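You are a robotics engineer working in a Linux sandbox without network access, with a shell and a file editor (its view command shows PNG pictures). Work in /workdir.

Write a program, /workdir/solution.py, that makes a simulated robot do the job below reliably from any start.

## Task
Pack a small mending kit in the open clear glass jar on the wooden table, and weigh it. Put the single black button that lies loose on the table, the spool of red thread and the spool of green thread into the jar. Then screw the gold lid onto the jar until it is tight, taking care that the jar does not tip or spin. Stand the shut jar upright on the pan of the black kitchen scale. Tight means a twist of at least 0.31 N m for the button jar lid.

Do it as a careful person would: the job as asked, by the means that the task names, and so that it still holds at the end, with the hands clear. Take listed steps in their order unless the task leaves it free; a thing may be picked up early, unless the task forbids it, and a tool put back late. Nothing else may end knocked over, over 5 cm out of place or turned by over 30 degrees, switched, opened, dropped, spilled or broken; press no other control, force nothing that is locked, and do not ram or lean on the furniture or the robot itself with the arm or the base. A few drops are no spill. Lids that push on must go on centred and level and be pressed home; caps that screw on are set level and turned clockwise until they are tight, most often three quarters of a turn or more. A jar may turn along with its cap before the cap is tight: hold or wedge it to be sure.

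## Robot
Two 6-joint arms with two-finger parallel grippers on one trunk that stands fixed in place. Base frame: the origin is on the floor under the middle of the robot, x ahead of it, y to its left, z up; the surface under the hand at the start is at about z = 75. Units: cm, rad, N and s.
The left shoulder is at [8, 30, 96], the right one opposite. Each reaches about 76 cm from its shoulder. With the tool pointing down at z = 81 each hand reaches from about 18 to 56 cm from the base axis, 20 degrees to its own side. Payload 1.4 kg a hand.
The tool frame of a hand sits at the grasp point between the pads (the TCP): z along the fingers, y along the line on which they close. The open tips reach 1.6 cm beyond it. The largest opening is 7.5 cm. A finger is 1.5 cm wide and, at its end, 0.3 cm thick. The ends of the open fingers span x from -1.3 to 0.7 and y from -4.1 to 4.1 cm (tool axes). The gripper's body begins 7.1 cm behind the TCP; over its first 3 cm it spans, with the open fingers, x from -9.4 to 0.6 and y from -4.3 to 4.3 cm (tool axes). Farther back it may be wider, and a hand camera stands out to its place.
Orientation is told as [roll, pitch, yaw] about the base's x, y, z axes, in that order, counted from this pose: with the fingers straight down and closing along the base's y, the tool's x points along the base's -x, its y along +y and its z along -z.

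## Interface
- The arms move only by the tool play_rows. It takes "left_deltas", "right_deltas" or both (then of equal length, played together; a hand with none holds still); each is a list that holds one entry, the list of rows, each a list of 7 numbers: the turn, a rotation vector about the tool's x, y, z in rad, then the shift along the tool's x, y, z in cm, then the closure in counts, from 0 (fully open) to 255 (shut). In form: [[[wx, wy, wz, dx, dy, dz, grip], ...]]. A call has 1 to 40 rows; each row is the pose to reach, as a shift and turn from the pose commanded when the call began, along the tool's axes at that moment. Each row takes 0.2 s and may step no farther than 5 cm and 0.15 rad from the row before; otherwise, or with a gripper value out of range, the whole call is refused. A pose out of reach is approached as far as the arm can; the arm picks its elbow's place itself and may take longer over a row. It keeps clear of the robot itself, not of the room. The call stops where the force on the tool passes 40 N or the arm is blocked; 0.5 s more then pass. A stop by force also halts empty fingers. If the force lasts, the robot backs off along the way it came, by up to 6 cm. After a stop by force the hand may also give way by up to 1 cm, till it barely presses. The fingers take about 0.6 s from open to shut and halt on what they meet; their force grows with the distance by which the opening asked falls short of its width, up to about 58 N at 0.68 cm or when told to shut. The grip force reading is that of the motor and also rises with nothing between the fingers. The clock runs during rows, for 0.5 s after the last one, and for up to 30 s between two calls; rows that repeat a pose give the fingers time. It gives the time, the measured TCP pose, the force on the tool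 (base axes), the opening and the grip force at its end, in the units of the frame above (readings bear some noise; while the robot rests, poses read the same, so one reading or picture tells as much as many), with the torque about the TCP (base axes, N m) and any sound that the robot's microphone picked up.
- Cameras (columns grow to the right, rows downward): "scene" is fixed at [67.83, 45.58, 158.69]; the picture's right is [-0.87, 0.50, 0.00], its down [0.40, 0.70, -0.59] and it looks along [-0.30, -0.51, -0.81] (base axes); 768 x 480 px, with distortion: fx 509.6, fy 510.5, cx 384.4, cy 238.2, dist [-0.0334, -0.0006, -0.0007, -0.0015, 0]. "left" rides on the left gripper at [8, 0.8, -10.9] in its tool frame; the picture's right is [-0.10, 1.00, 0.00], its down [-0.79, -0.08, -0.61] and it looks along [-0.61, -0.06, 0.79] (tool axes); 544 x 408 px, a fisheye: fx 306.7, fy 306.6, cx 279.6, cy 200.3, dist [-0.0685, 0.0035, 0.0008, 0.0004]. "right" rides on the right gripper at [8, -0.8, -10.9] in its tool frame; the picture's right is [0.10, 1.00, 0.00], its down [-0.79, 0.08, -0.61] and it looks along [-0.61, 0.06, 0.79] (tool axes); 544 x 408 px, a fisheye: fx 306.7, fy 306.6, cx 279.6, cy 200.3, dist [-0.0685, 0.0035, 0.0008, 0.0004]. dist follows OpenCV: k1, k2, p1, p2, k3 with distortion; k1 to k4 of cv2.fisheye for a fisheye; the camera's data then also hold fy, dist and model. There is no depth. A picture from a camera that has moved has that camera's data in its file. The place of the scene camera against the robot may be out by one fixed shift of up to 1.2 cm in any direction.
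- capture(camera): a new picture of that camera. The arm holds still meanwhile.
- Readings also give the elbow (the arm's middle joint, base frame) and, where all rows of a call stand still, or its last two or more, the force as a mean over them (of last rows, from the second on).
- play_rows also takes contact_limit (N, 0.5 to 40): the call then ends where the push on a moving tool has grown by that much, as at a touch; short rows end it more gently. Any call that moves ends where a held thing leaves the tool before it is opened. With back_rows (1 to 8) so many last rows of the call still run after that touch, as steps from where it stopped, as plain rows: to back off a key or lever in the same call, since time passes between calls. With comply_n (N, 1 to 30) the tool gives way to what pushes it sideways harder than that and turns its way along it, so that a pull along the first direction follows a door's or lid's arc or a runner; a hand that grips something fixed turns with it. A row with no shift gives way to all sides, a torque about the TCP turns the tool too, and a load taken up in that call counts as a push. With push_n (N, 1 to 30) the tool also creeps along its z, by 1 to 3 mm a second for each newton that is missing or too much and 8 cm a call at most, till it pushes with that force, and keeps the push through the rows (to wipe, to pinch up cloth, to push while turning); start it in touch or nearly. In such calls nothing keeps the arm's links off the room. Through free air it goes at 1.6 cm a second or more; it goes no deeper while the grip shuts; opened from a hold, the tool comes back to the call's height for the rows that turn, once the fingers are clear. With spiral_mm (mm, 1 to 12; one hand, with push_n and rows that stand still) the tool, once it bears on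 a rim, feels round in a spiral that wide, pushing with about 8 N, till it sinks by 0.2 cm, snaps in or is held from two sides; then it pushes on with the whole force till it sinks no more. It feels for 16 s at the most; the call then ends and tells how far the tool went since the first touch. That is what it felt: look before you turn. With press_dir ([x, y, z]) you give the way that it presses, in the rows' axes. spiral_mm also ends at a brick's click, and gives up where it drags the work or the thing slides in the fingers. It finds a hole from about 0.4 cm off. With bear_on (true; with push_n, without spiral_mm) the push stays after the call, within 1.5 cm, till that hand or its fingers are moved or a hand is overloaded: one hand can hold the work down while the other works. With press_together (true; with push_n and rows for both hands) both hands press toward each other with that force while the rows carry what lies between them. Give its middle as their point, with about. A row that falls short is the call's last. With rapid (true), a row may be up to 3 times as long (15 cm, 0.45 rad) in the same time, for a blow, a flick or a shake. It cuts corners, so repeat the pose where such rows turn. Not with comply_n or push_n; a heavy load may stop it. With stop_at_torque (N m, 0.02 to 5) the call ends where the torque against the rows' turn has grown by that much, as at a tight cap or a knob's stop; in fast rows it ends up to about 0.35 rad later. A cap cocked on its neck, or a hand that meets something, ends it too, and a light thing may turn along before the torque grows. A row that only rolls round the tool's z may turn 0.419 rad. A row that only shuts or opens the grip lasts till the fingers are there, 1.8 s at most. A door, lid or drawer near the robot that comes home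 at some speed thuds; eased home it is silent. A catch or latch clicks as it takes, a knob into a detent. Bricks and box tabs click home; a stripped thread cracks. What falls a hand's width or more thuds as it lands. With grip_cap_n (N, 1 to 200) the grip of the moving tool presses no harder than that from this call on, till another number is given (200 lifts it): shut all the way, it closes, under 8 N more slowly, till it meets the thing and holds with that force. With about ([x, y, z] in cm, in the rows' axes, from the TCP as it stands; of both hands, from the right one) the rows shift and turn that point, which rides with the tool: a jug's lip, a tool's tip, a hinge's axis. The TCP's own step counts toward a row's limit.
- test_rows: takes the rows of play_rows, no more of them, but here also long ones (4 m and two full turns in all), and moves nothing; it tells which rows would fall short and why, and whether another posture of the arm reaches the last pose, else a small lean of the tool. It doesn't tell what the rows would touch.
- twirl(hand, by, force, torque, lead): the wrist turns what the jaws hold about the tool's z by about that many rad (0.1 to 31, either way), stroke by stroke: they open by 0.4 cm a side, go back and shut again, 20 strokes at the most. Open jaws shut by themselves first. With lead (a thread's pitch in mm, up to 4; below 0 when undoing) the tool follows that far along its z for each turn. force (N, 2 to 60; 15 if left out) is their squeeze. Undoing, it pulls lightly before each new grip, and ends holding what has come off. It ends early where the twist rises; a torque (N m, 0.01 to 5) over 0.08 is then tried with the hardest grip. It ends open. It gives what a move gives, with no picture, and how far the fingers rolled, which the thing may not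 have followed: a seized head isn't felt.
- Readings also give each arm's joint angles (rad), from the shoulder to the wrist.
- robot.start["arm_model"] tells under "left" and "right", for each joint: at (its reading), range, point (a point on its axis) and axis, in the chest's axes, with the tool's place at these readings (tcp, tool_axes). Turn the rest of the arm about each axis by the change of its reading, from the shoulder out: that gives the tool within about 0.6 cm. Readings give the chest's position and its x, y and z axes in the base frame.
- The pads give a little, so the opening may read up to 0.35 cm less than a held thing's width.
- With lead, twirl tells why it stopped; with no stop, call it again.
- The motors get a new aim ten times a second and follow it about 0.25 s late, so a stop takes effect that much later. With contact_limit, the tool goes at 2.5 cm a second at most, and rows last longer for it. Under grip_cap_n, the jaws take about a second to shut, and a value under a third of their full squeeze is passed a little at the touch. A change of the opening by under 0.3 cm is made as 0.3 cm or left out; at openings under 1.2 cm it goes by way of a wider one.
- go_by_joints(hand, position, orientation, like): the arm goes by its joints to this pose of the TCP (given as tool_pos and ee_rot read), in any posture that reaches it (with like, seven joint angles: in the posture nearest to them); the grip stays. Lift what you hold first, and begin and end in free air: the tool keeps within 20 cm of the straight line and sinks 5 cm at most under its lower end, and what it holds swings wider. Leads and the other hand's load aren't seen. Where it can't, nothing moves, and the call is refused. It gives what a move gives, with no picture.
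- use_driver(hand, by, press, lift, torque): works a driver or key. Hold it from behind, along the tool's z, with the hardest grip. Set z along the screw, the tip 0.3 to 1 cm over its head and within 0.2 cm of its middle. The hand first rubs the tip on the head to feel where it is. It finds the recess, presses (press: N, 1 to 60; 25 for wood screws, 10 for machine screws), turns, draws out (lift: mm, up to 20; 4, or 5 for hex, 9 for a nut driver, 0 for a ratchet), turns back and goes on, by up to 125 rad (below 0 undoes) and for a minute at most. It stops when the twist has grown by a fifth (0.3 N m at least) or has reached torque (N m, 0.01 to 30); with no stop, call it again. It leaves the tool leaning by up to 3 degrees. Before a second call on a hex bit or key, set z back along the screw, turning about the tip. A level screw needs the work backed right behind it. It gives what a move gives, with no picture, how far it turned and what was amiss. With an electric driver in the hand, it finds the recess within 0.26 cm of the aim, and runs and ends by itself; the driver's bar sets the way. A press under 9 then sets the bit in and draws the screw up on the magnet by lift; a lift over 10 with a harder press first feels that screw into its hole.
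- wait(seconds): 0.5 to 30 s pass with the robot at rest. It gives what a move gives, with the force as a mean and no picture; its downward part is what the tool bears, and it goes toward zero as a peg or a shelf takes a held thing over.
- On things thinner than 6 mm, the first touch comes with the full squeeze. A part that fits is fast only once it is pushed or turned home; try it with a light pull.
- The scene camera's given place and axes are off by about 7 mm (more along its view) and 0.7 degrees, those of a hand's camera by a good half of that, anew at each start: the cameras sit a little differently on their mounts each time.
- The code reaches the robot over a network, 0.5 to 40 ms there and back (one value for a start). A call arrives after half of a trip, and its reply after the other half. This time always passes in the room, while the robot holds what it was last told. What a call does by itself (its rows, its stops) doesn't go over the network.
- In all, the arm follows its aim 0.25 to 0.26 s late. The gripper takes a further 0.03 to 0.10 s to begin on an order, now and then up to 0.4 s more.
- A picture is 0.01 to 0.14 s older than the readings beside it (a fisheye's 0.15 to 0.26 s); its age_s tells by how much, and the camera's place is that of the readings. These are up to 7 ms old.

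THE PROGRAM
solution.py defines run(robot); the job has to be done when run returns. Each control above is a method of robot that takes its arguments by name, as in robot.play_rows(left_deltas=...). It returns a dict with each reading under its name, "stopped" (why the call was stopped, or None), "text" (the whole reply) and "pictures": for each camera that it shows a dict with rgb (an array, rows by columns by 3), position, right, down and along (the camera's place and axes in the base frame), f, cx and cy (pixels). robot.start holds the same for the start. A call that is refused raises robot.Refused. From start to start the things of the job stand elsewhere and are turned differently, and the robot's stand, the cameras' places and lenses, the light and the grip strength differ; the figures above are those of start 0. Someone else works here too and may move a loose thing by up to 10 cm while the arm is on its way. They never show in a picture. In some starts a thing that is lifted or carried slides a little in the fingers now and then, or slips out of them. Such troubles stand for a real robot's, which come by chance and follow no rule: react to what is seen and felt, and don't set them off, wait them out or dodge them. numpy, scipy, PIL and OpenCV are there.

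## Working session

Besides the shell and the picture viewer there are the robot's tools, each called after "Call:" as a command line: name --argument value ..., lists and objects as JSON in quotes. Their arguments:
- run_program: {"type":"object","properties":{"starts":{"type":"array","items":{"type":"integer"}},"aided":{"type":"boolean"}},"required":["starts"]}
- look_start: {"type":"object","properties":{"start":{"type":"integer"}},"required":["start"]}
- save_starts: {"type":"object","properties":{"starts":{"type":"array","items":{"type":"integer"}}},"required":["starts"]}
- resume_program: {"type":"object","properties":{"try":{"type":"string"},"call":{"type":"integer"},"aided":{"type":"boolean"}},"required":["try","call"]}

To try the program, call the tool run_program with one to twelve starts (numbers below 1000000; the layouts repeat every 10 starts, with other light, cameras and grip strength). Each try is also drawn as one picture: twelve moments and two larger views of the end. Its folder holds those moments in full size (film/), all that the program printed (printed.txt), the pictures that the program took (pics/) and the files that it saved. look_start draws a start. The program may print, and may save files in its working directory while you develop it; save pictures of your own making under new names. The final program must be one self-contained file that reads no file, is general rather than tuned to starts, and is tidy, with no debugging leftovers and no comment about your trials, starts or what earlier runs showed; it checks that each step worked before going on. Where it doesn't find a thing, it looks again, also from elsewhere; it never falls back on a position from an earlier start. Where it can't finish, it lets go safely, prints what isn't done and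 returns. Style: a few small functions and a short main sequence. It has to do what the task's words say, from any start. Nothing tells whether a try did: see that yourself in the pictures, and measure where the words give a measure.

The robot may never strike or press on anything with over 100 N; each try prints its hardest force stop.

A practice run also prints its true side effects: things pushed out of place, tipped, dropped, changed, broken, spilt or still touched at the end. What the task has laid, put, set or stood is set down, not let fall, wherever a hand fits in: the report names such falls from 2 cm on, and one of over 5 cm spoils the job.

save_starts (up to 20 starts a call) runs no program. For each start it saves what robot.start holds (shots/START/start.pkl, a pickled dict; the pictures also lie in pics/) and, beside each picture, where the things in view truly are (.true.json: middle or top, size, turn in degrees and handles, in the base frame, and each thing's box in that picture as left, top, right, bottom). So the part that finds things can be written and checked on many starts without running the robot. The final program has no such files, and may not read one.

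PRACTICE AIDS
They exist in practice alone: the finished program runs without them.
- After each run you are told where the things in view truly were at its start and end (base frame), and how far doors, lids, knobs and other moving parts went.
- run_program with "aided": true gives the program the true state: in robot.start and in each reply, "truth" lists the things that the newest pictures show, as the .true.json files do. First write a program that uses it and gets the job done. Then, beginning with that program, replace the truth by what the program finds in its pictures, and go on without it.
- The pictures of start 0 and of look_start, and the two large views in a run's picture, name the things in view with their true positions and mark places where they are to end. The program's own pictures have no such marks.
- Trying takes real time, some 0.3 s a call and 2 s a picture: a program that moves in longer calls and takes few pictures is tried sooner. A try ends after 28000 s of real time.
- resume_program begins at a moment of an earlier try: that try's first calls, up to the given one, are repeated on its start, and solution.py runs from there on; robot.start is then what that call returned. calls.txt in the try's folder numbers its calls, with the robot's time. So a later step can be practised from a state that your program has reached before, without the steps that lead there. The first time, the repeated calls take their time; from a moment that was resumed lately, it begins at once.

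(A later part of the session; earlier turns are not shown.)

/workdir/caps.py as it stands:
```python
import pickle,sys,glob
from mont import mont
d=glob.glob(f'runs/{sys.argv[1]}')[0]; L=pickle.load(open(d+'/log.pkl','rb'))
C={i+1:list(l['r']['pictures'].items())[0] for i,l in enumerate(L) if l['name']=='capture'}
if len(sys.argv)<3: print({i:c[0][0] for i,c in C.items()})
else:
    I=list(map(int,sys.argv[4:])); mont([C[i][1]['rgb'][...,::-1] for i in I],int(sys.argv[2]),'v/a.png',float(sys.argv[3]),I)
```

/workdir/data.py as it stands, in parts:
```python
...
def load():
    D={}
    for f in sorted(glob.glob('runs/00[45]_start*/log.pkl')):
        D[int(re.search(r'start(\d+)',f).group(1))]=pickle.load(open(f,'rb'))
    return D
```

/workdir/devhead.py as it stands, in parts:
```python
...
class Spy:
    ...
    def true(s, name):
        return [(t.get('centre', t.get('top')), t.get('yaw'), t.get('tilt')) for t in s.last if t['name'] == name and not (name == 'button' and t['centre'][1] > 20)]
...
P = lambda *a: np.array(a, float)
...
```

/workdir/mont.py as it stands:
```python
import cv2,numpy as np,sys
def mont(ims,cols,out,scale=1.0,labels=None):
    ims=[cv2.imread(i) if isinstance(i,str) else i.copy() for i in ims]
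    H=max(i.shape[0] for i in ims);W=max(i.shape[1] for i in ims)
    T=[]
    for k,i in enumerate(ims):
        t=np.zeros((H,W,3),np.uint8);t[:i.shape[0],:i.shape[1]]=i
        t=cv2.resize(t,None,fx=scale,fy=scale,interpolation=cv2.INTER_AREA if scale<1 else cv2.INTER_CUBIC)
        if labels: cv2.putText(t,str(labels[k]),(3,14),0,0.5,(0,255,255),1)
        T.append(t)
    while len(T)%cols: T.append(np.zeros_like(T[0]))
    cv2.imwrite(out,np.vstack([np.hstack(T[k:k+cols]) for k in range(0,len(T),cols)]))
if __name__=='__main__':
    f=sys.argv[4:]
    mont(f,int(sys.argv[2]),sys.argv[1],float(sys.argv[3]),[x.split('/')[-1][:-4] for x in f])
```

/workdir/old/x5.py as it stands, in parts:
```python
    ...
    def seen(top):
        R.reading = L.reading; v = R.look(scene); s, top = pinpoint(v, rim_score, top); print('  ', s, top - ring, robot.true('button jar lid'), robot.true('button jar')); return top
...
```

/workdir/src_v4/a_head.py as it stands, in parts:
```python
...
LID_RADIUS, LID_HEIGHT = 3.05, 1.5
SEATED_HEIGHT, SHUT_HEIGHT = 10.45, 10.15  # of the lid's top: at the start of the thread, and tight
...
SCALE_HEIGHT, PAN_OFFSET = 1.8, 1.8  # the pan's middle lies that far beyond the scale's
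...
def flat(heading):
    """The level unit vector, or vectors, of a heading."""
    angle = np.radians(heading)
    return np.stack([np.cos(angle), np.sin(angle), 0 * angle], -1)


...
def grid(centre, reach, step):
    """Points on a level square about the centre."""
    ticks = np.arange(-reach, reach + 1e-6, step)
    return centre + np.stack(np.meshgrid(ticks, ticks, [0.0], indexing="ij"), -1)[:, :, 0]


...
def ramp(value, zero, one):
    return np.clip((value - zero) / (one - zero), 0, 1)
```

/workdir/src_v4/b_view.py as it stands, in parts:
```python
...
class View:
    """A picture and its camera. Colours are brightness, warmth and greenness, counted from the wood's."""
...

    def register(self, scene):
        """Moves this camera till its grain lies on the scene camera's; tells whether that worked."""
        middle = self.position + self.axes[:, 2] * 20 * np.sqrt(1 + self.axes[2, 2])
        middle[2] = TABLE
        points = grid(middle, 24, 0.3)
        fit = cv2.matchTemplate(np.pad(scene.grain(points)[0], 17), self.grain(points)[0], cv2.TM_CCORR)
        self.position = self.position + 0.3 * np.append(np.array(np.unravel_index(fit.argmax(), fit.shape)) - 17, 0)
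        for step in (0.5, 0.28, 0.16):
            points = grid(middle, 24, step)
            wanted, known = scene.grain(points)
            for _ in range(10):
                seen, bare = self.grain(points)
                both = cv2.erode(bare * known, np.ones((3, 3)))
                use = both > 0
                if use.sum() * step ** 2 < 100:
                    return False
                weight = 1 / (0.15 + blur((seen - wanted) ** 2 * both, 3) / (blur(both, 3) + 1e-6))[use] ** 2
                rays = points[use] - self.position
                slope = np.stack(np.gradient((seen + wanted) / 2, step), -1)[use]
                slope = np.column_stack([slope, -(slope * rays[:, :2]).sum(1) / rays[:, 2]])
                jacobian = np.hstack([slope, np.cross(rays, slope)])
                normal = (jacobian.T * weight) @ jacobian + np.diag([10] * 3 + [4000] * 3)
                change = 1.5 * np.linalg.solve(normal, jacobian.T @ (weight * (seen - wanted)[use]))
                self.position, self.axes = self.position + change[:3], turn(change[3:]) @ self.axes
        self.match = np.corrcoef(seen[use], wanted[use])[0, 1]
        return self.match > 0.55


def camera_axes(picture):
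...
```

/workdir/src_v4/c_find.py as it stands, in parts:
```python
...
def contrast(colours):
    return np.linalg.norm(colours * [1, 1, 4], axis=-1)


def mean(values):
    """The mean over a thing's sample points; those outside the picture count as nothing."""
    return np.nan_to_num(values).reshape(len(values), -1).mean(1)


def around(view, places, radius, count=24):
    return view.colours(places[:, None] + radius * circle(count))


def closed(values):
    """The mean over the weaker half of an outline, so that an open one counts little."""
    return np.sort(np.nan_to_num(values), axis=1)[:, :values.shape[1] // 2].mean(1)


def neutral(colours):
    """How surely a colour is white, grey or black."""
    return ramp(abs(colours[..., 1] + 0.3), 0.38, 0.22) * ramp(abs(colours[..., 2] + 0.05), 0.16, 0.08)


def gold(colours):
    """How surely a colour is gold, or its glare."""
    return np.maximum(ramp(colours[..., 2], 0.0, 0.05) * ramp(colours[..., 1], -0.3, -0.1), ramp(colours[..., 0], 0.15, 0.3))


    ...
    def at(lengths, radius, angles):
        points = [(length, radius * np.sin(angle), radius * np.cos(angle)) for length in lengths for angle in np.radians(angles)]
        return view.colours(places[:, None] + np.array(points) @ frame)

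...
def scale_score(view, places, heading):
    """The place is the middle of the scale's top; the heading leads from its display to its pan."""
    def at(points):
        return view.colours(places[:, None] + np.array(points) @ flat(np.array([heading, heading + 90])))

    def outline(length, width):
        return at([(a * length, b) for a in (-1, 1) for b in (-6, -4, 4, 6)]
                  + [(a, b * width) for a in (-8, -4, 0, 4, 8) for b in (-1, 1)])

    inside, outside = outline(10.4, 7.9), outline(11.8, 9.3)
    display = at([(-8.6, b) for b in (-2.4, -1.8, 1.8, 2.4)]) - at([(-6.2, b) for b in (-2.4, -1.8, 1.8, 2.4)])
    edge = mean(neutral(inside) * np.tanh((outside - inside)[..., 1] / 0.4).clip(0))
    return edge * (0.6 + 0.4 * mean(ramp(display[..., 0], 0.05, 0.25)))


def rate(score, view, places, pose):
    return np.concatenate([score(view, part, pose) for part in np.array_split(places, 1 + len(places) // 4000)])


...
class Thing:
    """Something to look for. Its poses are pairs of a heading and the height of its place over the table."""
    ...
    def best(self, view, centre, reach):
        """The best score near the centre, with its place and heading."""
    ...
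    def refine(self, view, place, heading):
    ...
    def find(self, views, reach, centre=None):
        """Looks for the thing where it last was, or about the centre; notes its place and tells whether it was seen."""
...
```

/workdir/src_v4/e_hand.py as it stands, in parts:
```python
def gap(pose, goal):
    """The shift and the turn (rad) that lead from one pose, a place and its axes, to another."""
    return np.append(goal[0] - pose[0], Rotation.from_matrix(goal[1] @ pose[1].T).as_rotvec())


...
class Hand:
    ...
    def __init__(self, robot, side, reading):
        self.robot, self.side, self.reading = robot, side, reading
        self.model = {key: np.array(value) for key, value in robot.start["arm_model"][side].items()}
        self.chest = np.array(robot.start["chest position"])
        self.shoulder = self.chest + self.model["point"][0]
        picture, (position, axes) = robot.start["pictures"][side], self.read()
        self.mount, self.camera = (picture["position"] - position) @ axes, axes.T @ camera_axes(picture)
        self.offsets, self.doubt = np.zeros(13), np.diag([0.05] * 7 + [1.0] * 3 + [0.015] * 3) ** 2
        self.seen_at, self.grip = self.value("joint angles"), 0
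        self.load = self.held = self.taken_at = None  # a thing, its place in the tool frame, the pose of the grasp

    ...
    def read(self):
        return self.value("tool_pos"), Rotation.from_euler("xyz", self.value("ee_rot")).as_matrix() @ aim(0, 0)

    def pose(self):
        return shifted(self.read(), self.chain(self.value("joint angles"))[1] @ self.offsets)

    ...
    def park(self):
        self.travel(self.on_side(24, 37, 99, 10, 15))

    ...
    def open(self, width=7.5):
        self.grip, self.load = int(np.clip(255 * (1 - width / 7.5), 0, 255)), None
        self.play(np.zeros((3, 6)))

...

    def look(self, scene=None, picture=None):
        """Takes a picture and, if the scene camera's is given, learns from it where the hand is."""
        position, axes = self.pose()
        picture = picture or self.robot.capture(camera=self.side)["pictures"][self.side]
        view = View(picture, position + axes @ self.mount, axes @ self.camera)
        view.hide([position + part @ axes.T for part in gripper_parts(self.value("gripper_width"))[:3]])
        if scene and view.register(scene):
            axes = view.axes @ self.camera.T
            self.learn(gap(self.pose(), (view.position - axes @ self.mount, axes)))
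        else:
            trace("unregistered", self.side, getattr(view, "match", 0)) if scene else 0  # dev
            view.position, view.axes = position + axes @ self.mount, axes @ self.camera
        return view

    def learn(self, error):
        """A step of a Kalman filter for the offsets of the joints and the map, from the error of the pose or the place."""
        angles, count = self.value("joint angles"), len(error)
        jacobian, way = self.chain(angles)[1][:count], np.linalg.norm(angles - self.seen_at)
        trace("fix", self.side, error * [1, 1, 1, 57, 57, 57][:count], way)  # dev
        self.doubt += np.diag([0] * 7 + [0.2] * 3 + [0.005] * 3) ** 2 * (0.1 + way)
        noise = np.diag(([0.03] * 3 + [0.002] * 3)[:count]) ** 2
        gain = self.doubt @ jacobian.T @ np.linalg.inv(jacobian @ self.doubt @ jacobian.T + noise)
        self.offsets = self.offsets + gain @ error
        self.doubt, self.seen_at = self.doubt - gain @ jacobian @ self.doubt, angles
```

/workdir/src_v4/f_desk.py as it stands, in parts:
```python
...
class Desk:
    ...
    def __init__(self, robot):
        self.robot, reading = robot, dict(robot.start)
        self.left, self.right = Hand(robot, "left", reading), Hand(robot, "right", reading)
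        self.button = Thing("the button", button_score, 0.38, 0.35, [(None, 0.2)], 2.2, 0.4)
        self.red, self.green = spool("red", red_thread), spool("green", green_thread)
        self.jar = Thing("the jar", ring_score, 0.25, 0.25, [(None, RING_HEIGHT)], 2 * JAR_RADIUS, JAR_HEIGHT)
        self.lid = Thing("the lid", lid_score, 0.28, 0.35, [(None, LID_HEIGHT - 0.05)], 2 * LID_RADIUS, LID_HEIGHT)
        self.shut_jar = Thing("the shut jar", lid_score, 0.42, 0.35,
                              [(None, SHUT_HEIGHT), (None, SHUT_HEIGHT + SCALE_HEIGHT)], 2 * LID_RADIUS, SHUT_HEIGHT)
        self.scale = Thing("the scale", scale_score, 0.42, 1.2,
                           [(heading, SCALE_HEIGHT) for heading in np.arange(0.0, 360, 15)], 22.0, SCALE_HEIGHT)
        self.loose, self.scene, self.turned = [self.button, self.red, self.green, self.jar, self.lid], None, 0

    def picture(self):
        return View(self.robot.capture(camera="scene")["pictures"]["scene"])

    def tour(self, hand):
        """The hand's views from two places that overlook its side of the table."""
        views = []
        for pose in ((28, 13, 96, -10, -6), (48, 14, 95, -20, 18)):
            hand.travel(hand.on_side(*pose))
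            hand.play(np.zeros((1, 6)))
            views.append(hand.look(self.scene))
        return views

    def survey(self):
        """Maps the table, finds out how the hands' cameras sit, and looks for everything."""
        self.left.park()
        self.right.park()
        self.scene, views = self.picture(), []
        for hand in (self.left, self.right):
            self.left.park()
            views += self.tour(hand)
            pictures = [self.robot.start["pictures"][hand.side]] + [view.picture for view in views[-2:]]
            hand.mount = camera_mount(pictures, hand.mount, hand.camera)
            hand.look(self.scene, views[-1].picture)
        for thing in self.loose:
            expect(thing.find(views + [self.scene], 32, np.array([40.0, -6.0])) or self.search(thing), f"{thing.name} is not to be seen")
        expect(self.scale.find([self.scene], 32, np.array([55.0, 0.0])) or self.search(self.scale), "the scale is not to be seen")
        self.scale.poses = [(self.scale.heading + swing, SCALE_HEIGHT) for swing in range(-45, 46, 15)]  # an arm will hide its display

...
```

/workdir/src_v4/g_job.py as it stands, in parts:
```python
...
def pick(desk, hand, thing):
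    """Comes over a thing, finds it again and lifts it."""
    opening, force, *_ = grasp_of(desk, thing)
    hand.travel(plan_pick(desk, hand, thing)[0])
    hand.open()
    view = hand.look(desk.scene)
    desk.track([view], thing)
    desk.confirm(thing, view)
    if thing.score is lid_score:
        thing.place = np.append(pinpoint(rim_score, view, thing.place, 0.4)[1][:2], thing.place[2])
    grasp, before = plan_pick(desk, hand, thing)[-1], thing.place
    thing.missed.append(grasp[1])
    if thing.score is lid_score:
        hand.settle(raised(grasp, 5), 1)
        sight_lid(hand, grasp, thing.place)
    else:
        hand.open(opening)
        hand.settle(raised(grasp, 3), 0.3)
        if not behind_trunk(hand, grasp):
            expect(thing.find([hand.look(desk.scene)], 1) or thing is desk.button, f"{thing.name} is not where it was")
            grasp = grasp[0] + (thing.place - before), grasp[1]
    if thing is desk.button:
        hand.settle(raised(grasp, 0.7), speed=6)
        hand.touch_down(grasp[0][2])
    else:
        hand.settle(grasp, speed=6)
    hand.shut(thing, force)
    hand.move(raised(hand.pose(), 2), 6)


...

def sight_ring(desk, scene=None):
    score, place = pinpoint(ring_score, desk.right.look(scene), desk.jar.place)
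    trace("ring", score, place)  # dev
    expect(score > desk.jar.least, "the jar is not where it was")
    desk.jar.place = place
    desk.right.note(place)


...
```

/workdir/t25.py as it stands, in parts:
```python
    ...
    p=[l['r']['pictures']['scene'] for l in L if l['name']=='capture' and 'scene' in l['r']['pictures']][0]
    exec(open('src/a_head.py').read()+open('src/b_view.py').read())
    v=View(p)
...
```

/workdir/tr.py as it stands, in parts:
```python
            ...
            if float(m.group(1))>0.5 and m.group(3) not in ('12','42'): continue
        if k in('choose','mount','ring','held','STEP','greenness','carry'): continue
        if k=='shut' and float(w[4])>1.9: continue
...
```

View /workdir/runs/029_start138/film.png

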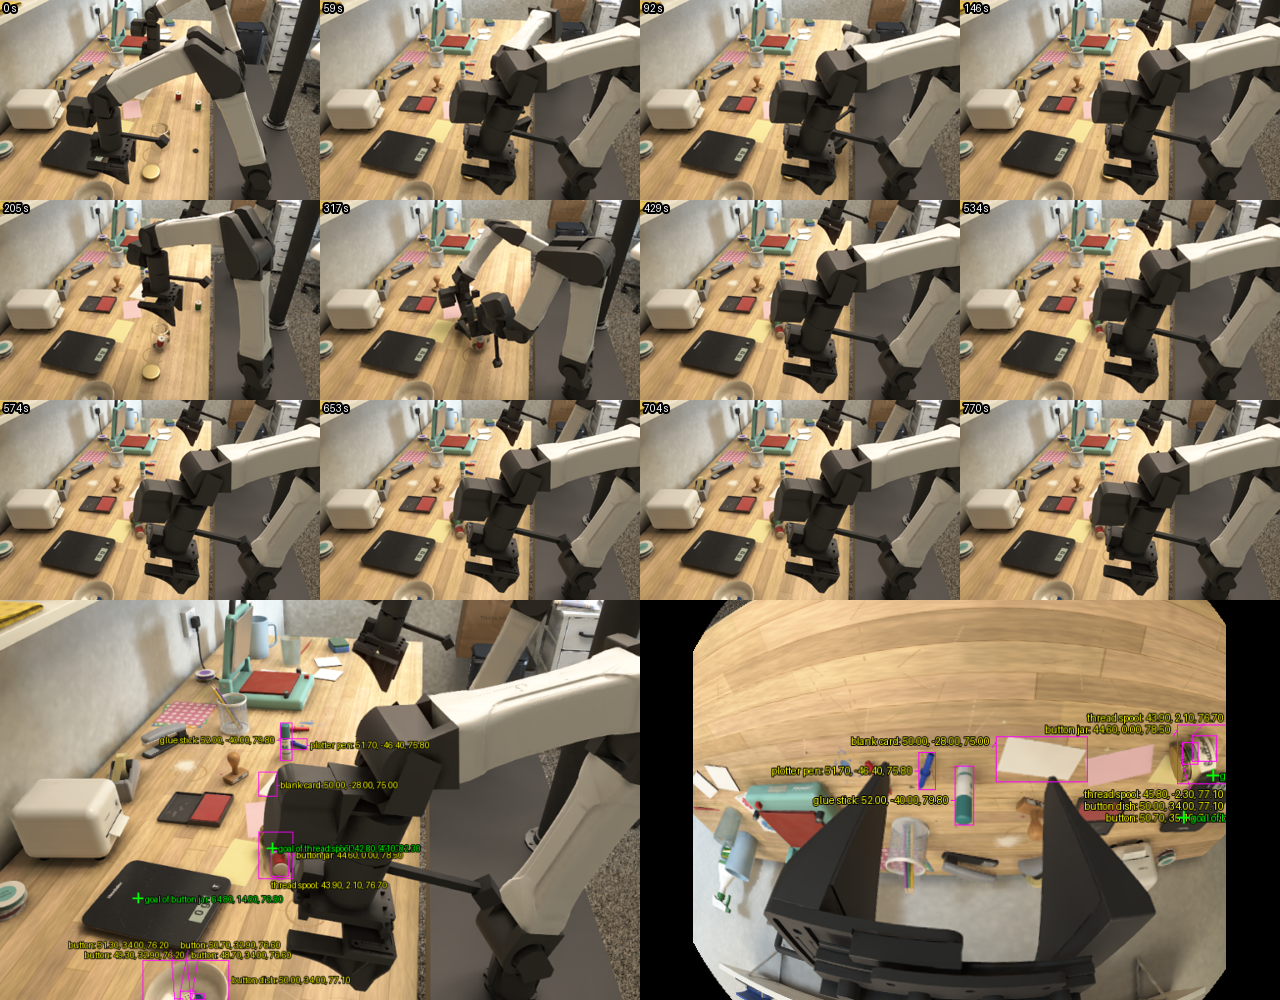

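```bash
cd /workdir && cat lg.py; python3 lg.py 029_start138 308 327 left; grep -A14 "STEP stand" runs/029_start138/trace.txt | cut -c1-260; python3 - <<'E'
import pickle
L=pickle.load(open('/workdir/runs/029_start138/log.pkl','rb'))
print(L[319]['r']['text'][:1500]); print(L[319]['args'])
E
grep -l "left the tool" runs/*/trace.txt runs/*/printed.txt 2>/dev/null
```

```text
# lg.py RUN a b side : readings
import sys,pickle,glob,numpy as np
from scipy.spatial.transform import Rotation as Ro
np.set_printoptions(suppress=True,linewidth=220,precision=2)
L=pickle.load(open(glob.glob(f'runs/{sys.argv[1]}')[0]+'/log.pkl','rb'))
for i in range(int(sys.argv[2]),min(len(L),int(sys.argv[3]))+1):
    l=L[i-1]; r=l['r']
    if l['name'] in('capture','test_rows'): print(i,l['name'],l['args'].get('camera',''), r['text'][:150].replace('\n',' ') if l['name']=='test_rows' else ''); continue
    for s in (sys.argv[4:] or [k[:-7] for k in l['args'] if k.endswith('_deltas')]):
        z=Ro.from_euler('xyz',r[s+'_ee_rot']).apply([0,0,-1])
        rows=l['args'].get(s+'_deltas',[[[0]*7]])[0]
        print(i,'t%.0f'%r['t'],s[0],'n%d'%len(rows),np.array(r[s+'_tool_pos']),'h%.0f t%.0f'%(np.degrees(np.arctan2(z[1],z[0])),np.degrees(np.arccos(-z[2]))),'F',np.array(r[s+'_force']),'w',r[s+'_gripper_width'],r['stopped'] or '', 'FALLSHORT' if 'out of reach' in r['text'] else '', 'thud' if 'thud' in r['text'] else '')
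308 capture right 
309 t397 l n10 [35.63  7.65 83.24] h-31 t66 F [-0.3  1.6 -3.8] w 7.47   
310 t398 l n2 [35.99  7.42 83.95] h-30 t68 F [ 1.6  0.9 -4.3] w 7.47   
311 t400 l n6 [35.89  7.29 83.94] h-30 t68 F [-0.8  1.4  0.2] w 6.0   
312 t401 l n1 [35.89  7.29 83.94] h-30 t68 F [0.2 1.  0.5] w 6.0   
313 t403 l n1 [35.79  7.15 83.94] h-31 t68 F [-0.6  0.2 -0.2] w 6.0   
314 t405 l n1 [35.79  7.15 83.94] h-31 t68 F [-0.4 -0.1  0.1] w 6.0   
315 t409 l n1 [35.79  7.16 83.94] h-31 t68 F [-0.4  0.8  0.6] w 6.0   
316 capture scene 
317 t411 l n7 [35.21  7.88 85.43] h-30 t64 F [ 0.1 -0.7 -4.1] w 6.0   
318 t412 l n5 [35.69  7.41 86.48] h-30 t66 F [ 0.2  0.1 -6.1] w 6.0   
319 t413 l n2 [35.96  7.14 87.  ] h-31 t68 F [-0.2 -0.4 -3.8] w 6.0   
320 t416 l n8 [42.3   8.03 88.98] h-28 t72 F [-2.2  1.1  1.1] w 0.0 stopped in row 8 (left hand): the held thing left the tool; the commanded pose is now the measured one  
321 t418 l n3 [42.25  7.98 88.97] h-28 t71 F [ 0.3 -0.3  0. ] w 7.5   
322 t420 l n7 [37.41 10.52 90.75] h-28 t72 F [ 4.1 -0.6 -2.1] w 7.5   
323 t422 l n9 [27.09 15.53 94.64] h-28 t72 F [ 2.7  1.6 -2.9] w 7.5   
324 t423 l n2 [27.13 15.57 94.67] h-28 t72 F [ 1.2 -1.2 -0.3] w 7.5   
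325 t424 l n15 [26.67 19.66 95.18] h-23 t61 F [-1.8  0.6 -2.1] w 7.5  FALLSHORT 
326 t427 l n11 [35.18 20.94 95.04] h-16 t13 F [-6.5  1.2 -1.5] w 7.5   
327 t429 l n9 [25.38 37.21 98.52] h10 t13 F [ 2.5 -0.7 -0.5] w 7.5   
#311 t400 STEP stand the jar on the scale
#316 t409 find the scale 0.72 [61.31 14.09 76.80] -6.11 12
#320 t416 ! stopped in row 8 (left hand): the held thing left the tool; the commanded pose is now the measured one
#320 t416 FAILED the left hand stopped (stopped in row 8 (left hand): the held thing left the tool; the commanded pose is now the measured one)
#325 t424 ! ached as far as the arm can: row 5 (row 5: the arm would meet the robot's body; short by 2.1 cm and 0.122 rad)
#328 t429 find the shut jar 0.03 [36.72 9.02 86.95] None 3
#332 t434 unregistered right 0
#336 t438 fix right [-0.12 0.41 0.29 -0.16 -0.03 -0.14] 1.80
#342 t447 fix left [0.85 -0.16 -0.34 -0.13 -0.09 0.18] 2.69
#346 t452 fix left [-0.46 0.00 0.07 0.20 0.43 -0.31] 0.75
#349 t456 find the shut jar 0.23 [40.01 -13.40 85.15] None 42
#349 t456 FAILED the jar is not to be seen upright
#350 t456 find the shut jar 0.04 [36.51 8.82 86.95] None 3
#354 t472 unregistered right 0
#358 t477 fix right [-0.00 0.04 0.00 0.02 -0.04 -0.00] 0.02
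t: 416.1
left_tool_pos: [42.3, 8.03, 88.98]
left_ee_rot: [0.08, -1.248, -0.572]
left_force: [-2.2, 1.1, 1.1]
left_torque: [0.01, 0.08, -0.04]
left_gripper_width: 0.0
left_finger_force: 44.2
left_joint angles: [0.578, 0.199, 0.0, 2.602, -0.908, 1.656, 0.002]
left_elbow: [12.07, 26.0, 121.9]
right_tool_pos: [25.85, -36.44, 100.19]
right_ee_rot: [0.01, -0.283, -0.11]
right_force: [1.7, 0.6, 1.0]
right_torque: [0.0, 0.04, -0.05]
right_gripper_width: 7.5
right_finger_force: 0.1
right_joint angles: [-0.325, -0.326, 0.0, 1.998, 1.196, 1.501, -0.208]
right_elbow: [-0.11, -27.9, 121.0]
left joints allow a turn about the tool's z of: [2.094, -2.094]
chest position: [-0.0, -0.0, 96.0]
chest axes: [[1.0, 0.0, 0.0], [0.0, 1.0, 0.0], [0.0, 0.0, 1.0]]
stopped in row 8 (left hand): the held thing left the tool; the commanded pose is now the measured one
{'left_deltas': [[[-0.00225047975358384, 0.000154463154133276, -0.000978094883437626, -0.07220838443393886, 0.21439194966253022, 0.18612152833733794, 255], [-0.008556183898815175, 0.0005872592944907411, -0.0037186558465391456, -0.27453178162089487, 0.8151048436747451, 0.7076224620313948, 255], [-0.01766819039534467, 0.0012126678375782688, -0.007678881179787799, -0.5668975614143625, 1.6831601261173572, 1.4612131453748347, 255], [-0.02778175460510867, 0.001906818951304946, -0.012074399686957319, -0.8913990954952635, 2.646628802303212, 2.297635701348277, 255], [-0.03689376110163817, 0.0025322274943924738, -0.01603462502020597, -1.183764875288731, 3.514684084745824, 3.0512263846917165, 255], [-0.0431994652468695, 0.002965023634749939, -0.01877518598330749, -1.386088272475687, 4.115396978758039, 3.5727273183857733, 255], [-0.045449945000453344, 0.003119486788883215, -0.019753280866745118, -1.458296656909626, 4.3297889284205695, 3.7588488467231116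, 255], [-0.045449945000453344, 0.003119486788883215, -0.019753280866745118, -1.458296656909626, 4.3297889284205695, 3.7588488467231116, 255]]]}
runs/019_start0/trace.txt
runs/019_start8/trace.txt
runs/023_start10/trace.txt
runs/029_start138/trace.txt
runs/012_start6/printed.txt
runs/013_start6/printed.txt
runs/020_start0/printed.txt
```

```bash
cd /workdir && python3 caps.py 029_start138 | tr -d "' " | cut -c1-900; python3 caps.py 029_start138 2 1 316 328 332 336 343 347
```

```text
{5:s,9:l,13:l,19:r,23:r,29:r,38:r,61:r,66:r,79:r,83:r,92:r,96:r,100:r,106:l,110:l,113:s,119:r,124:r,131:r,134:r,141:r,147:r,151:r,155:r,161:l,165:l,168:s,180:r,183:r,190:r,194:r,197:r,200:r,205:r,214:l,220:l,224:l,231:r,233:r,236:r,242:r,246:l,258:r,271:r,283:r,296:r,308:r,316:s,328:s,332:r,336:r,342:l,346:l,349:s,350:s,354:r,358:r,364:l,368:l,371:s,372:s,376:r,380:r,386:l,390:l,393:s,394:s,398:r,402:r,408:l,412:l,415:s,416:s,420:r,424:r,430:l,434:l,437:s,438:s,442:r,446:r,452:l,456:l,459:s,460:s,464:r,468:r,474:l,478:l,481:s,482:s,486:r,490:r,496:l,500:l,503:s,504:s,508:r,512:r,518:l,522:l,525:s}Traceback (most recent call last):
  File "/workdir/caps.py", line 7, in <module>
    I=list(map(int,sys.argv[4:])); mont([C[i][1]['rgb'][...,::-1] for i in I],int(sys.argv[2]),'v/a.png',float(sys.argv[3]),I)
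                                         ~^^^
KeyError: 343
```

```bash
cd /workdir && python3 - <<'E'
import re
s=open('src/c_find.py').read()
old=s[s.index("    inside, outside = outline(10.4, 7.9)"):s.index("def rate(")]
new='''    inside, outside = outline(10.4, 7.9), outline(11.8, 9.3)
    before, display, behind = (at([(a, b) for b in (-2.4, -1.8, 1.8, 2.4)])[..., 0] for a in (-10.4, -8.6, -6.2))
    edge = mean(neutral(inside) * np.tanh((outside - inside)[..., 1] / 0.4).clip(0))
    return edge * (0.6 + 0.4 * mean(ramp(display - np.maximum(before, behind), 0.05, 0.25)))


'''
open('src/c_find.py','w').write(s.replace(old,new))
E
cat > t28.py <<'E'
import pickle,glob,json,numpy as np,sys
from multiprocessing import Pool
exec(''.join(open(f'src/{f}.py').read() for f in('a_head','b_view','c_find')))
def trace(*a):pass
np.set_printoptions(suppress=True,precision=1)
def one(job):
    n,p,pan=job
    T=Thing("the scale", scale_score, 0.42, 1.2,[(heading, SCALE_HEIGHT) for heading in np.arange(0.0, 360, 15)], 22.0, SCALE_HEIGHT)
    sc,pl,h=T.best(View(p),np.array([55.,0]),32)
    return n,round(float(sc),2),(pl+1.8*flat(h)-pan)[:2],round((h+180)%360-180)
J=[]
pans={0:None}
for n in list(range(20))+list(range(100,160)):
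    t=json.load(open(f'shots/{n}/pics/000_scene.true.json'))['things']
    q=[x['top'] for x in t if 'pan' in x['name']]
    if q: pans[n%10]=np.array(q[0])
for n in list(range(20))+list(range(100,160)): J.append((n,pickle.load(open(f'shots/{n}/start.pkl','rb'))['pictures']['scene'],pans[n%10]))
for d in sorted(glob.glob('runs/025*')+glob.glob('runs/029*')):
    L=pickle.load(open(d+'/log.pkl','rb')); n=int(d.split('start')[1])
    J.append((f'P{n}',[l['r']['pictures']['scene'] for l in L if l['name']=='capture' and 'scene' in l['r']['pictures']][0],pans[n%10]))
with Pool(4) as P: R=P.map(one,J)
print(sorted(r[1] for r in R))
for r in R:
    if r[1]<0.55 or np.linalg.norm(r[2])>2.5 or abs(r[3]+6)>6: print(r)
E
nproc; time python3 t28.py
```

```text
2
[0.26, 0.28, 0.28, 0.3, 0.31, 0.33, 0.34, 0.42, 0.47, 0.51, 0.52, 0.53, 0.54, 0.54, 0.54, 0.56, 0.56, 0.56, 0.57, 0.62, 0.62, 0.64, 0.65, 0.67, 0.67, 0.67, 0.67, 0.68, 0.68, 0.68, 0.69, 0.69, 0.69, 0.69, 0.69, 0.69, 0.69, 0.69, 0.69, 0.69, 0.69, 0.69, 0.69, 0.69, 0.69, 0.7, 0.7, 0.7, 0.7, 0.7, 0.7, 0.7, 0.7, 0.7, 0.7, 0.7, 0.71, 0.71, 0.71, 0.71, 0.71, 0.71, 0.71, 0.71, 0.71, 0.71, 0.71, 0.72, 0.72, 0.72, 0.72, 0.72, 0.72, 0.72, 0.72, 0.72, 0.72, 0.72, 0.72, 0.72, 0.72, 0.73, 0.73, 0.73, 0.73, 0.74, 0.74, 0.74, 0.74, 0.75, 0.75, 0.75, 0.75, 0.75, 0.77, 0.77, 0.77, 0.77, 0.78, 0.79]
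(18, 0.42, array([ 0. , -0.5]), -5)
(101, 0.53, array([ 1. , -0.7]), -7)
(107, 0.52, array([ 1.7, -0.6]), -6)
(108, 0.28, array([-0.1,  1. ]), 2)
(109, 0.33, array([-3.5,  1.1]), 172)
(117, 0.54, array([-1.3, -1.1]), -6)
(121, 0.69, array([-2.7,  0.2]), -6)
(122, 0.26, array([-2. ,  1.5]), -2)
(123, 0.54, array([-0.1,  0.5]), -2)
(127, 0.68, array([-2.1, -2. ]), -7)
(128, 0.28, array([-2.1,  2.4]), -23)
(138, 0.47, array([-2.4, -0.8]), -6)
(145, 0.31, array([-4.9, -2.4]), 176)
(153, 0.34, array([-2. ,  5.1]), 174)
(155, 0.3, array([-33. , -21.6]), -91)
('P26', 0.54, array([-0.9, -1.4]), -7)
('P127', 0.69, array([-2.1, -2. ]), -7)
('P128', 0.51, array([-0.2,  0.6]), -6)
('P153', 0.62, array([1.5, 4.9]), -6)
real	0m29.163s
user	0m50.224s
sys	0m1.391s
```

```bash
cd /workdir && python3 caps.py 029_start138 3 1 332 336 342 346 76 92 2>&1 | tail -1; python3 caps.py 029_start138 2 1.3 332 336 342 346
```

```text
KeyError: 76
```

View /workdir/v/a.png

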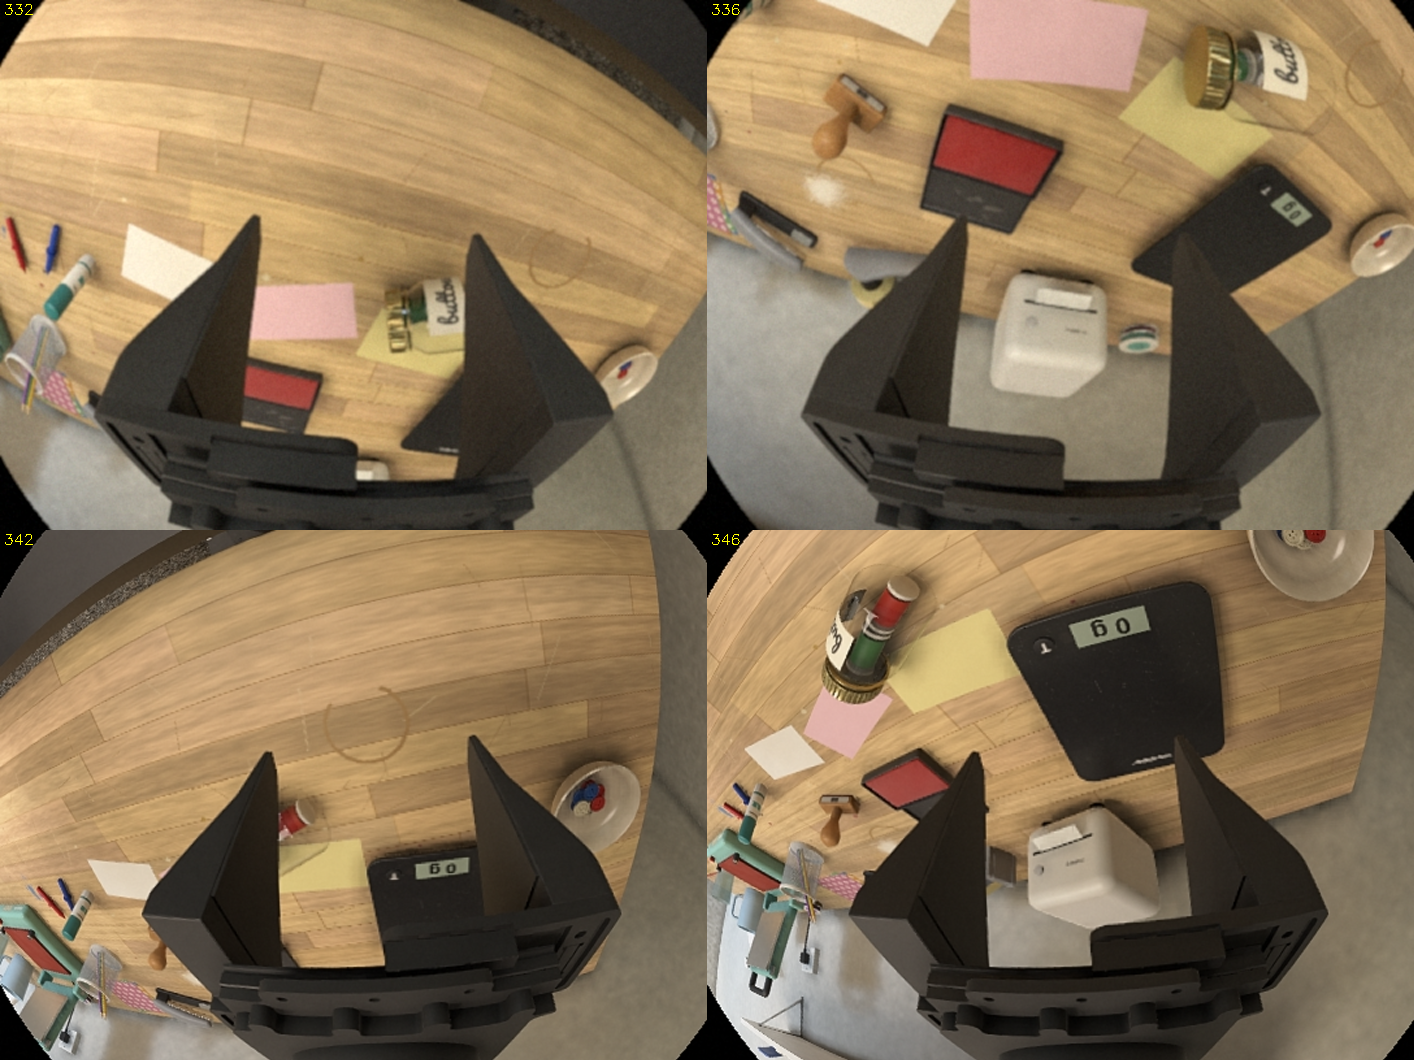

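```bash
cd /workdir && python3 - <<'E'
def sub(f,a,b,n=1):
    s=open(f).read(); assert s.count(a)>=1,(f,a); open(f,'w').write(s.replace(a,b) if n==0 else s.replace(a,b,n))
B='src/b_view.py'
sub(B,'''    def register(self, scene):
        """Moves this camera till its grain lies on the scene camera's; tells whether that worked."""''',
'''    def register(self, scenes):
        """Moves this camera till its grain lies on that of the scene camera's pictures; tells whether that worked."""''')
sub(B,'''np.pad(scene.grain(points)[0], 17)''','''np.pad(joint_grain(scenes, points)[0], 28)''')
sub(B,'''fit.shape)) - 17, 0)''','''fit.shape)) - 28, 0)''')
sub(B,'''wanted, known = scene.grain(points)''','''wanted, known = joint_grain(scenes, points)''')
sub(B,'''        self.match = np.corrcoef(seen[use], wanted[use])[0, 1]
        return self.match > 0.55

''','''        self.match = np.corrcoef(seen[use], wanted[use])[0, 1]  # dev
        return np.corrcoef(seen[use], wanted[use])[0, 1] > 0.55


def joint_grain(views, points):
    """The grain from several pictures, in each of which the arms hide another part of it."""
    grain, count = np.sum([view.grain(points) for view in views], 0)
    return grain / np.maximum(count, 1), np.minimum(count, 1)

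''')
H='src/e_hand.py'
sub(H,"np.diag([0.05] * 7 + [1.0] * 3 + [0.015] * 3) ** 2","np.diag([0.05] * 7 + [2.5, 2.5, 1.0] + [0.015] * 3) ** 2")
sub(H,'''def look(self, scene=None, picture=None):
        """Takes a picture and, if the scene camera's is given, learns from it where the hand is."""''','''def look(self, scenes=None, picture=None):
        """Takes a picture and, if the scene camera's are given, learns from it where the hand is."""''')
sub(H,"if scene and view.register(scene):","if scenes and view.register(scenes):")
sub(H,"0)) if scene else 0  # dev","0)) if scenes else 0  # dev")
sub(H,'''        trace("fix", self.side, error''','''        trace("fix", self.side, error''')
sub(H,'''            self.learn(gap(self.pose(), (view.position''','''            trace("match", view.match)  # dev
            self.learn(gap(self.pose(), (view.position''')
D='src/f_desk.py'
sub(D,"self.loose, self.scene, self.turned = [self.button, self.red, self.green, self.jar, self.lid], None, 0",
      "self.loose, self.scenes, self.turned = [self.button, self.red, self.green, self.jar, self.lid], [], 0")
sub(D,'''        self.scene, views = self.picture(), []
        for hand in (self.left, self.right):
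            self.left.park()
            views += self.tour(hand)
''','''        self.scenes, views = [View(self.robot.start["pictures"]["scene"]), self.picture()], []
        for hand in (self.left, self.right):
            self.left.park()
            views += self.tour(hand)
            self.scenes.append(self.picture())
''')
sub(D,"thing.find(views + [self.scene], 32","thing.find(views + self.scenes[1:], 32")
sub(D,"self.scale.find([self.scene], 32","self.scale.find(self.scenes[1:], 32")
sub(D,"self.scene)","self.scenes)",0); sub(D,"self.scene,","self.scenes,",0)
G='src/g_job.py'
sub(G,"desk.scene)","desk.scenes)",0)
sub(G,"def sight_ring(desk, scene=None):","def sight_ring(desk, scenes=None):")
sub(G,"desk.right.look(scene)","desk.right.look(scenes)")
sub('tr.py',"'greenness','carry')","'greenness','carry','match')")
E
grep -n "scene\b" src/[efg]*.py | head; cat ev3.py | head -40; cat data.py | head -30
```

```text
src/e_hand.py:182:        """Takes a picture and, if the scene camera's are given, learns from it where the hand is."""
src/f_desk.py:21:        return View(self.robot.capture(camera="scene")["pictures"]["scene"])
src/f_desk.py:36:        self.scenes, views = [View(self.robot.start["pictures"]["scene"]), self.picture()], []
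src/f_desk.py:50:        """Looks all over the table for a thing, with the scene camera and the empty hands."""
from ev import *
REG=pickle.load(open('reg.pkl','rb'))
S={}
def add(k,v): S.setdefault(k,[]).append(np.nanmean(v.reshape(-1,3),0))
for f in sorted(glob.glob('runs/00[45]_start*/log.pkl')):
    L=pickle.load(open(f,'rb')); s=int(re.search(r'start(\d+)',f).group(1)); T=sum([tl(l['truth']) for l in L],[])
    sc=View(L[0]['pic'])
    for i,l in enumerate(L):
        if l['tag'] not in('button','thread spool','lid'): continue
        v=View(l['pic'],*REG[s,i][:2]); p=np.array(l['r'][l['cam']+'_tool_pos'])
        ks={'button':['button'],'lid':['lid'],'thread spool':['red','green']}[l['tag']]
        th=things(); 
        for k in ks: th[k].poses=th[k].poses[:1]
        (a,c,h),k=max(((th[k].best(v,p,4.5),k) for k in ks),key=lambda x:x[0][0])
        for n,w in(('hand',v),('scene',sc)):
            if k=='button': add(n+' button',around(w,c[None],0.6)); add(n+' button out',around(w,c[None],1.5))
            elif k=='lid': add(n+' lid',around(w,c[None],2.0))
            else:
                add(n+' flange',around(w,c[None]+[0,0,2.13],0.95)); d=w.position-c; d[2]=0; add(n+' '+k,w.colours(c[None,None]+unit(d)*1.2-[0,0,.4]))
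for k in sorted(S): print(k,len(S[k]),'min',np.nanmin(S[k],0),'med',np.nanmedian(S[k],0),'max',np.nanmax(S[k],0))
from vis import *
import glob,re
from kin import *
np.set_printoptions(suppress=True,linewidth=200,precision=2)
def readpose(r,h): return np.array(r[h+'_tool_pos']),Rot.from_euler('xyz',r[h+'_ee_rot']).as_matrix()@DOWN
def load():
    D={}
    for f in sorted(glob.glob('runs/00[45]_start*/log.pkl')):
        D[int(re.search(r'start(\d+)',f).group(1))]=pickle.load(open(f,'rb'))
    return D
```

```bash
cd /workdir && cat > t29.py <<'E'
import pickle,glob,json,numpy as np,sys,re
from multiprocessing import Pool
exec(''.join(open(f'src/{f}.py').read() for f in('a_head','b_view','c_find')))
def trace(*a):pass
def new(view, places, _heading):
    width = max(0.3, np.linalg.norm(view.position - places.mean(0)) * K / view.picture["f"])
    core, inside, outside = (around(view, places, LID_RADIUS - 0.05 + shift, 48) for shift in (-width - 0.6, -width, width))
    edge = np.tanh((contrast(inside - outside) - contrast(inside - core)) / 0.4).clip(0)
    return mean(gold(core)) * (closed(edge) + mean(edge)) / 2
def one(d):
    global K
    L=pickle.load(open(d+'/log.pkl','rb')); S=[l['r']['pictures']['scene'] for l in L if l['name']=='capture' and 'scene' in l['r']['pictures']]
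    T=open(d+'/trace.txt').read(); m=re.findall(r'find the shut jar \S+ \[(.*?)\]',T)[0]; c=np.array(list(map(float,m.split())))
    out=[]
    for K,f in((0,lid_score),(1.8,new),(2.5,new)):
        J=Thing("", f, 0.42, 0.35,[(None, SHUT_HEIGHT), (None, SHUT_HEIGHT + SCALE_HEIGHT)], 6, 10)
        v=View(S[-1]); a=J.best(v,c,3)[0]
        g=grid(np.array([50,-4,85.15]),42,0.35).reshape(-1,3); g=g[np.linalg.norm((g-c)[:,:2],axis=1)>9]
        sc=rate(f,v,g,None); b=J.refine(v,g[sc.argmax()],None)[0]
        out.append('%.2f/%.2f'%(a,b))
    return d[5:],out
with Pool(2) as P:
    for r in P.map(one,sorted(glob.glob('runs/025*')+glob.glob('runs/029*'))): print(r[0],*r[1])
E
python3 t29.py; python3 - <<'E'
import pickle,sys
sys.path.insert(0,'/workdir')
from mont import mont
ims=[]
for d,n in(('025_start25',57),('029_start123',76),('029_start138',92),('029_start127',57),('029_start106',54),('029_start153',54)):
    L=pickle.load(open(f'/workdir/runs/{d}/log.pkl','rb'))
    while L[n-1]['name']!='capture': n-=1
    ims.append(list(L[n-1]['r']['pictures'].values())[0]['rgb'][20:260,150:410,::-1].copy())
mont(ims,3,'/workdir/v/a.png',1.8,list(range(6)))
E
```

```text
025_start20 0.69/0.13 0.69/0.14 0.75/0.19
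025_start21 0.89/0.25 0.90/0.31 0.90/0.37
025_start22 0.69/0.14 0.69/0.15 0.71/0.22
025_start23 0.66/0.38 0.66/0.38 0.73/0.50
025_start24 0.84/0.16 0.84/0.18 0.90/0.24
025_start25 0.68/0.14 0.68/0.14 0.70/0.20
025_start26 0.83/0.24 0.83/0.24 0.85/0.28
025_start27 0.64/0.13 0.64/0.15 0.67/0.21
025_start28 0.98/0.12 0.98/0.19 0.99/0.25
025_start29 0.79/0.27 0.80/0.28 0.82/0.34
029_start106 0.85/0.15 0.87/0.16 0.89/0.20
029_start108 0.41/0.20 0.54/0.20 0.66/0.33
029_start115 0.56/0.18 0.56/0.18 0.56/0.19
029_start122 0.69/0.19 0.69/0.19 0.76/0.19
029_start123 0.74/0.16 0.74/0.18 0.78/0.24
029_start127 0.88/0.14 0.90/0.18 0.92/0.28
029_start128 0.33/0.17 0.51/0.26 0.65/0.42
029_start135 0.74/0.15 0.74/0.15 0.78/0.21
029_start138 0.05/0.18 0.05/0.22 0.05/0.25
029_start153 0.41/0.19 0.64/0.30 0.70/0.46
```

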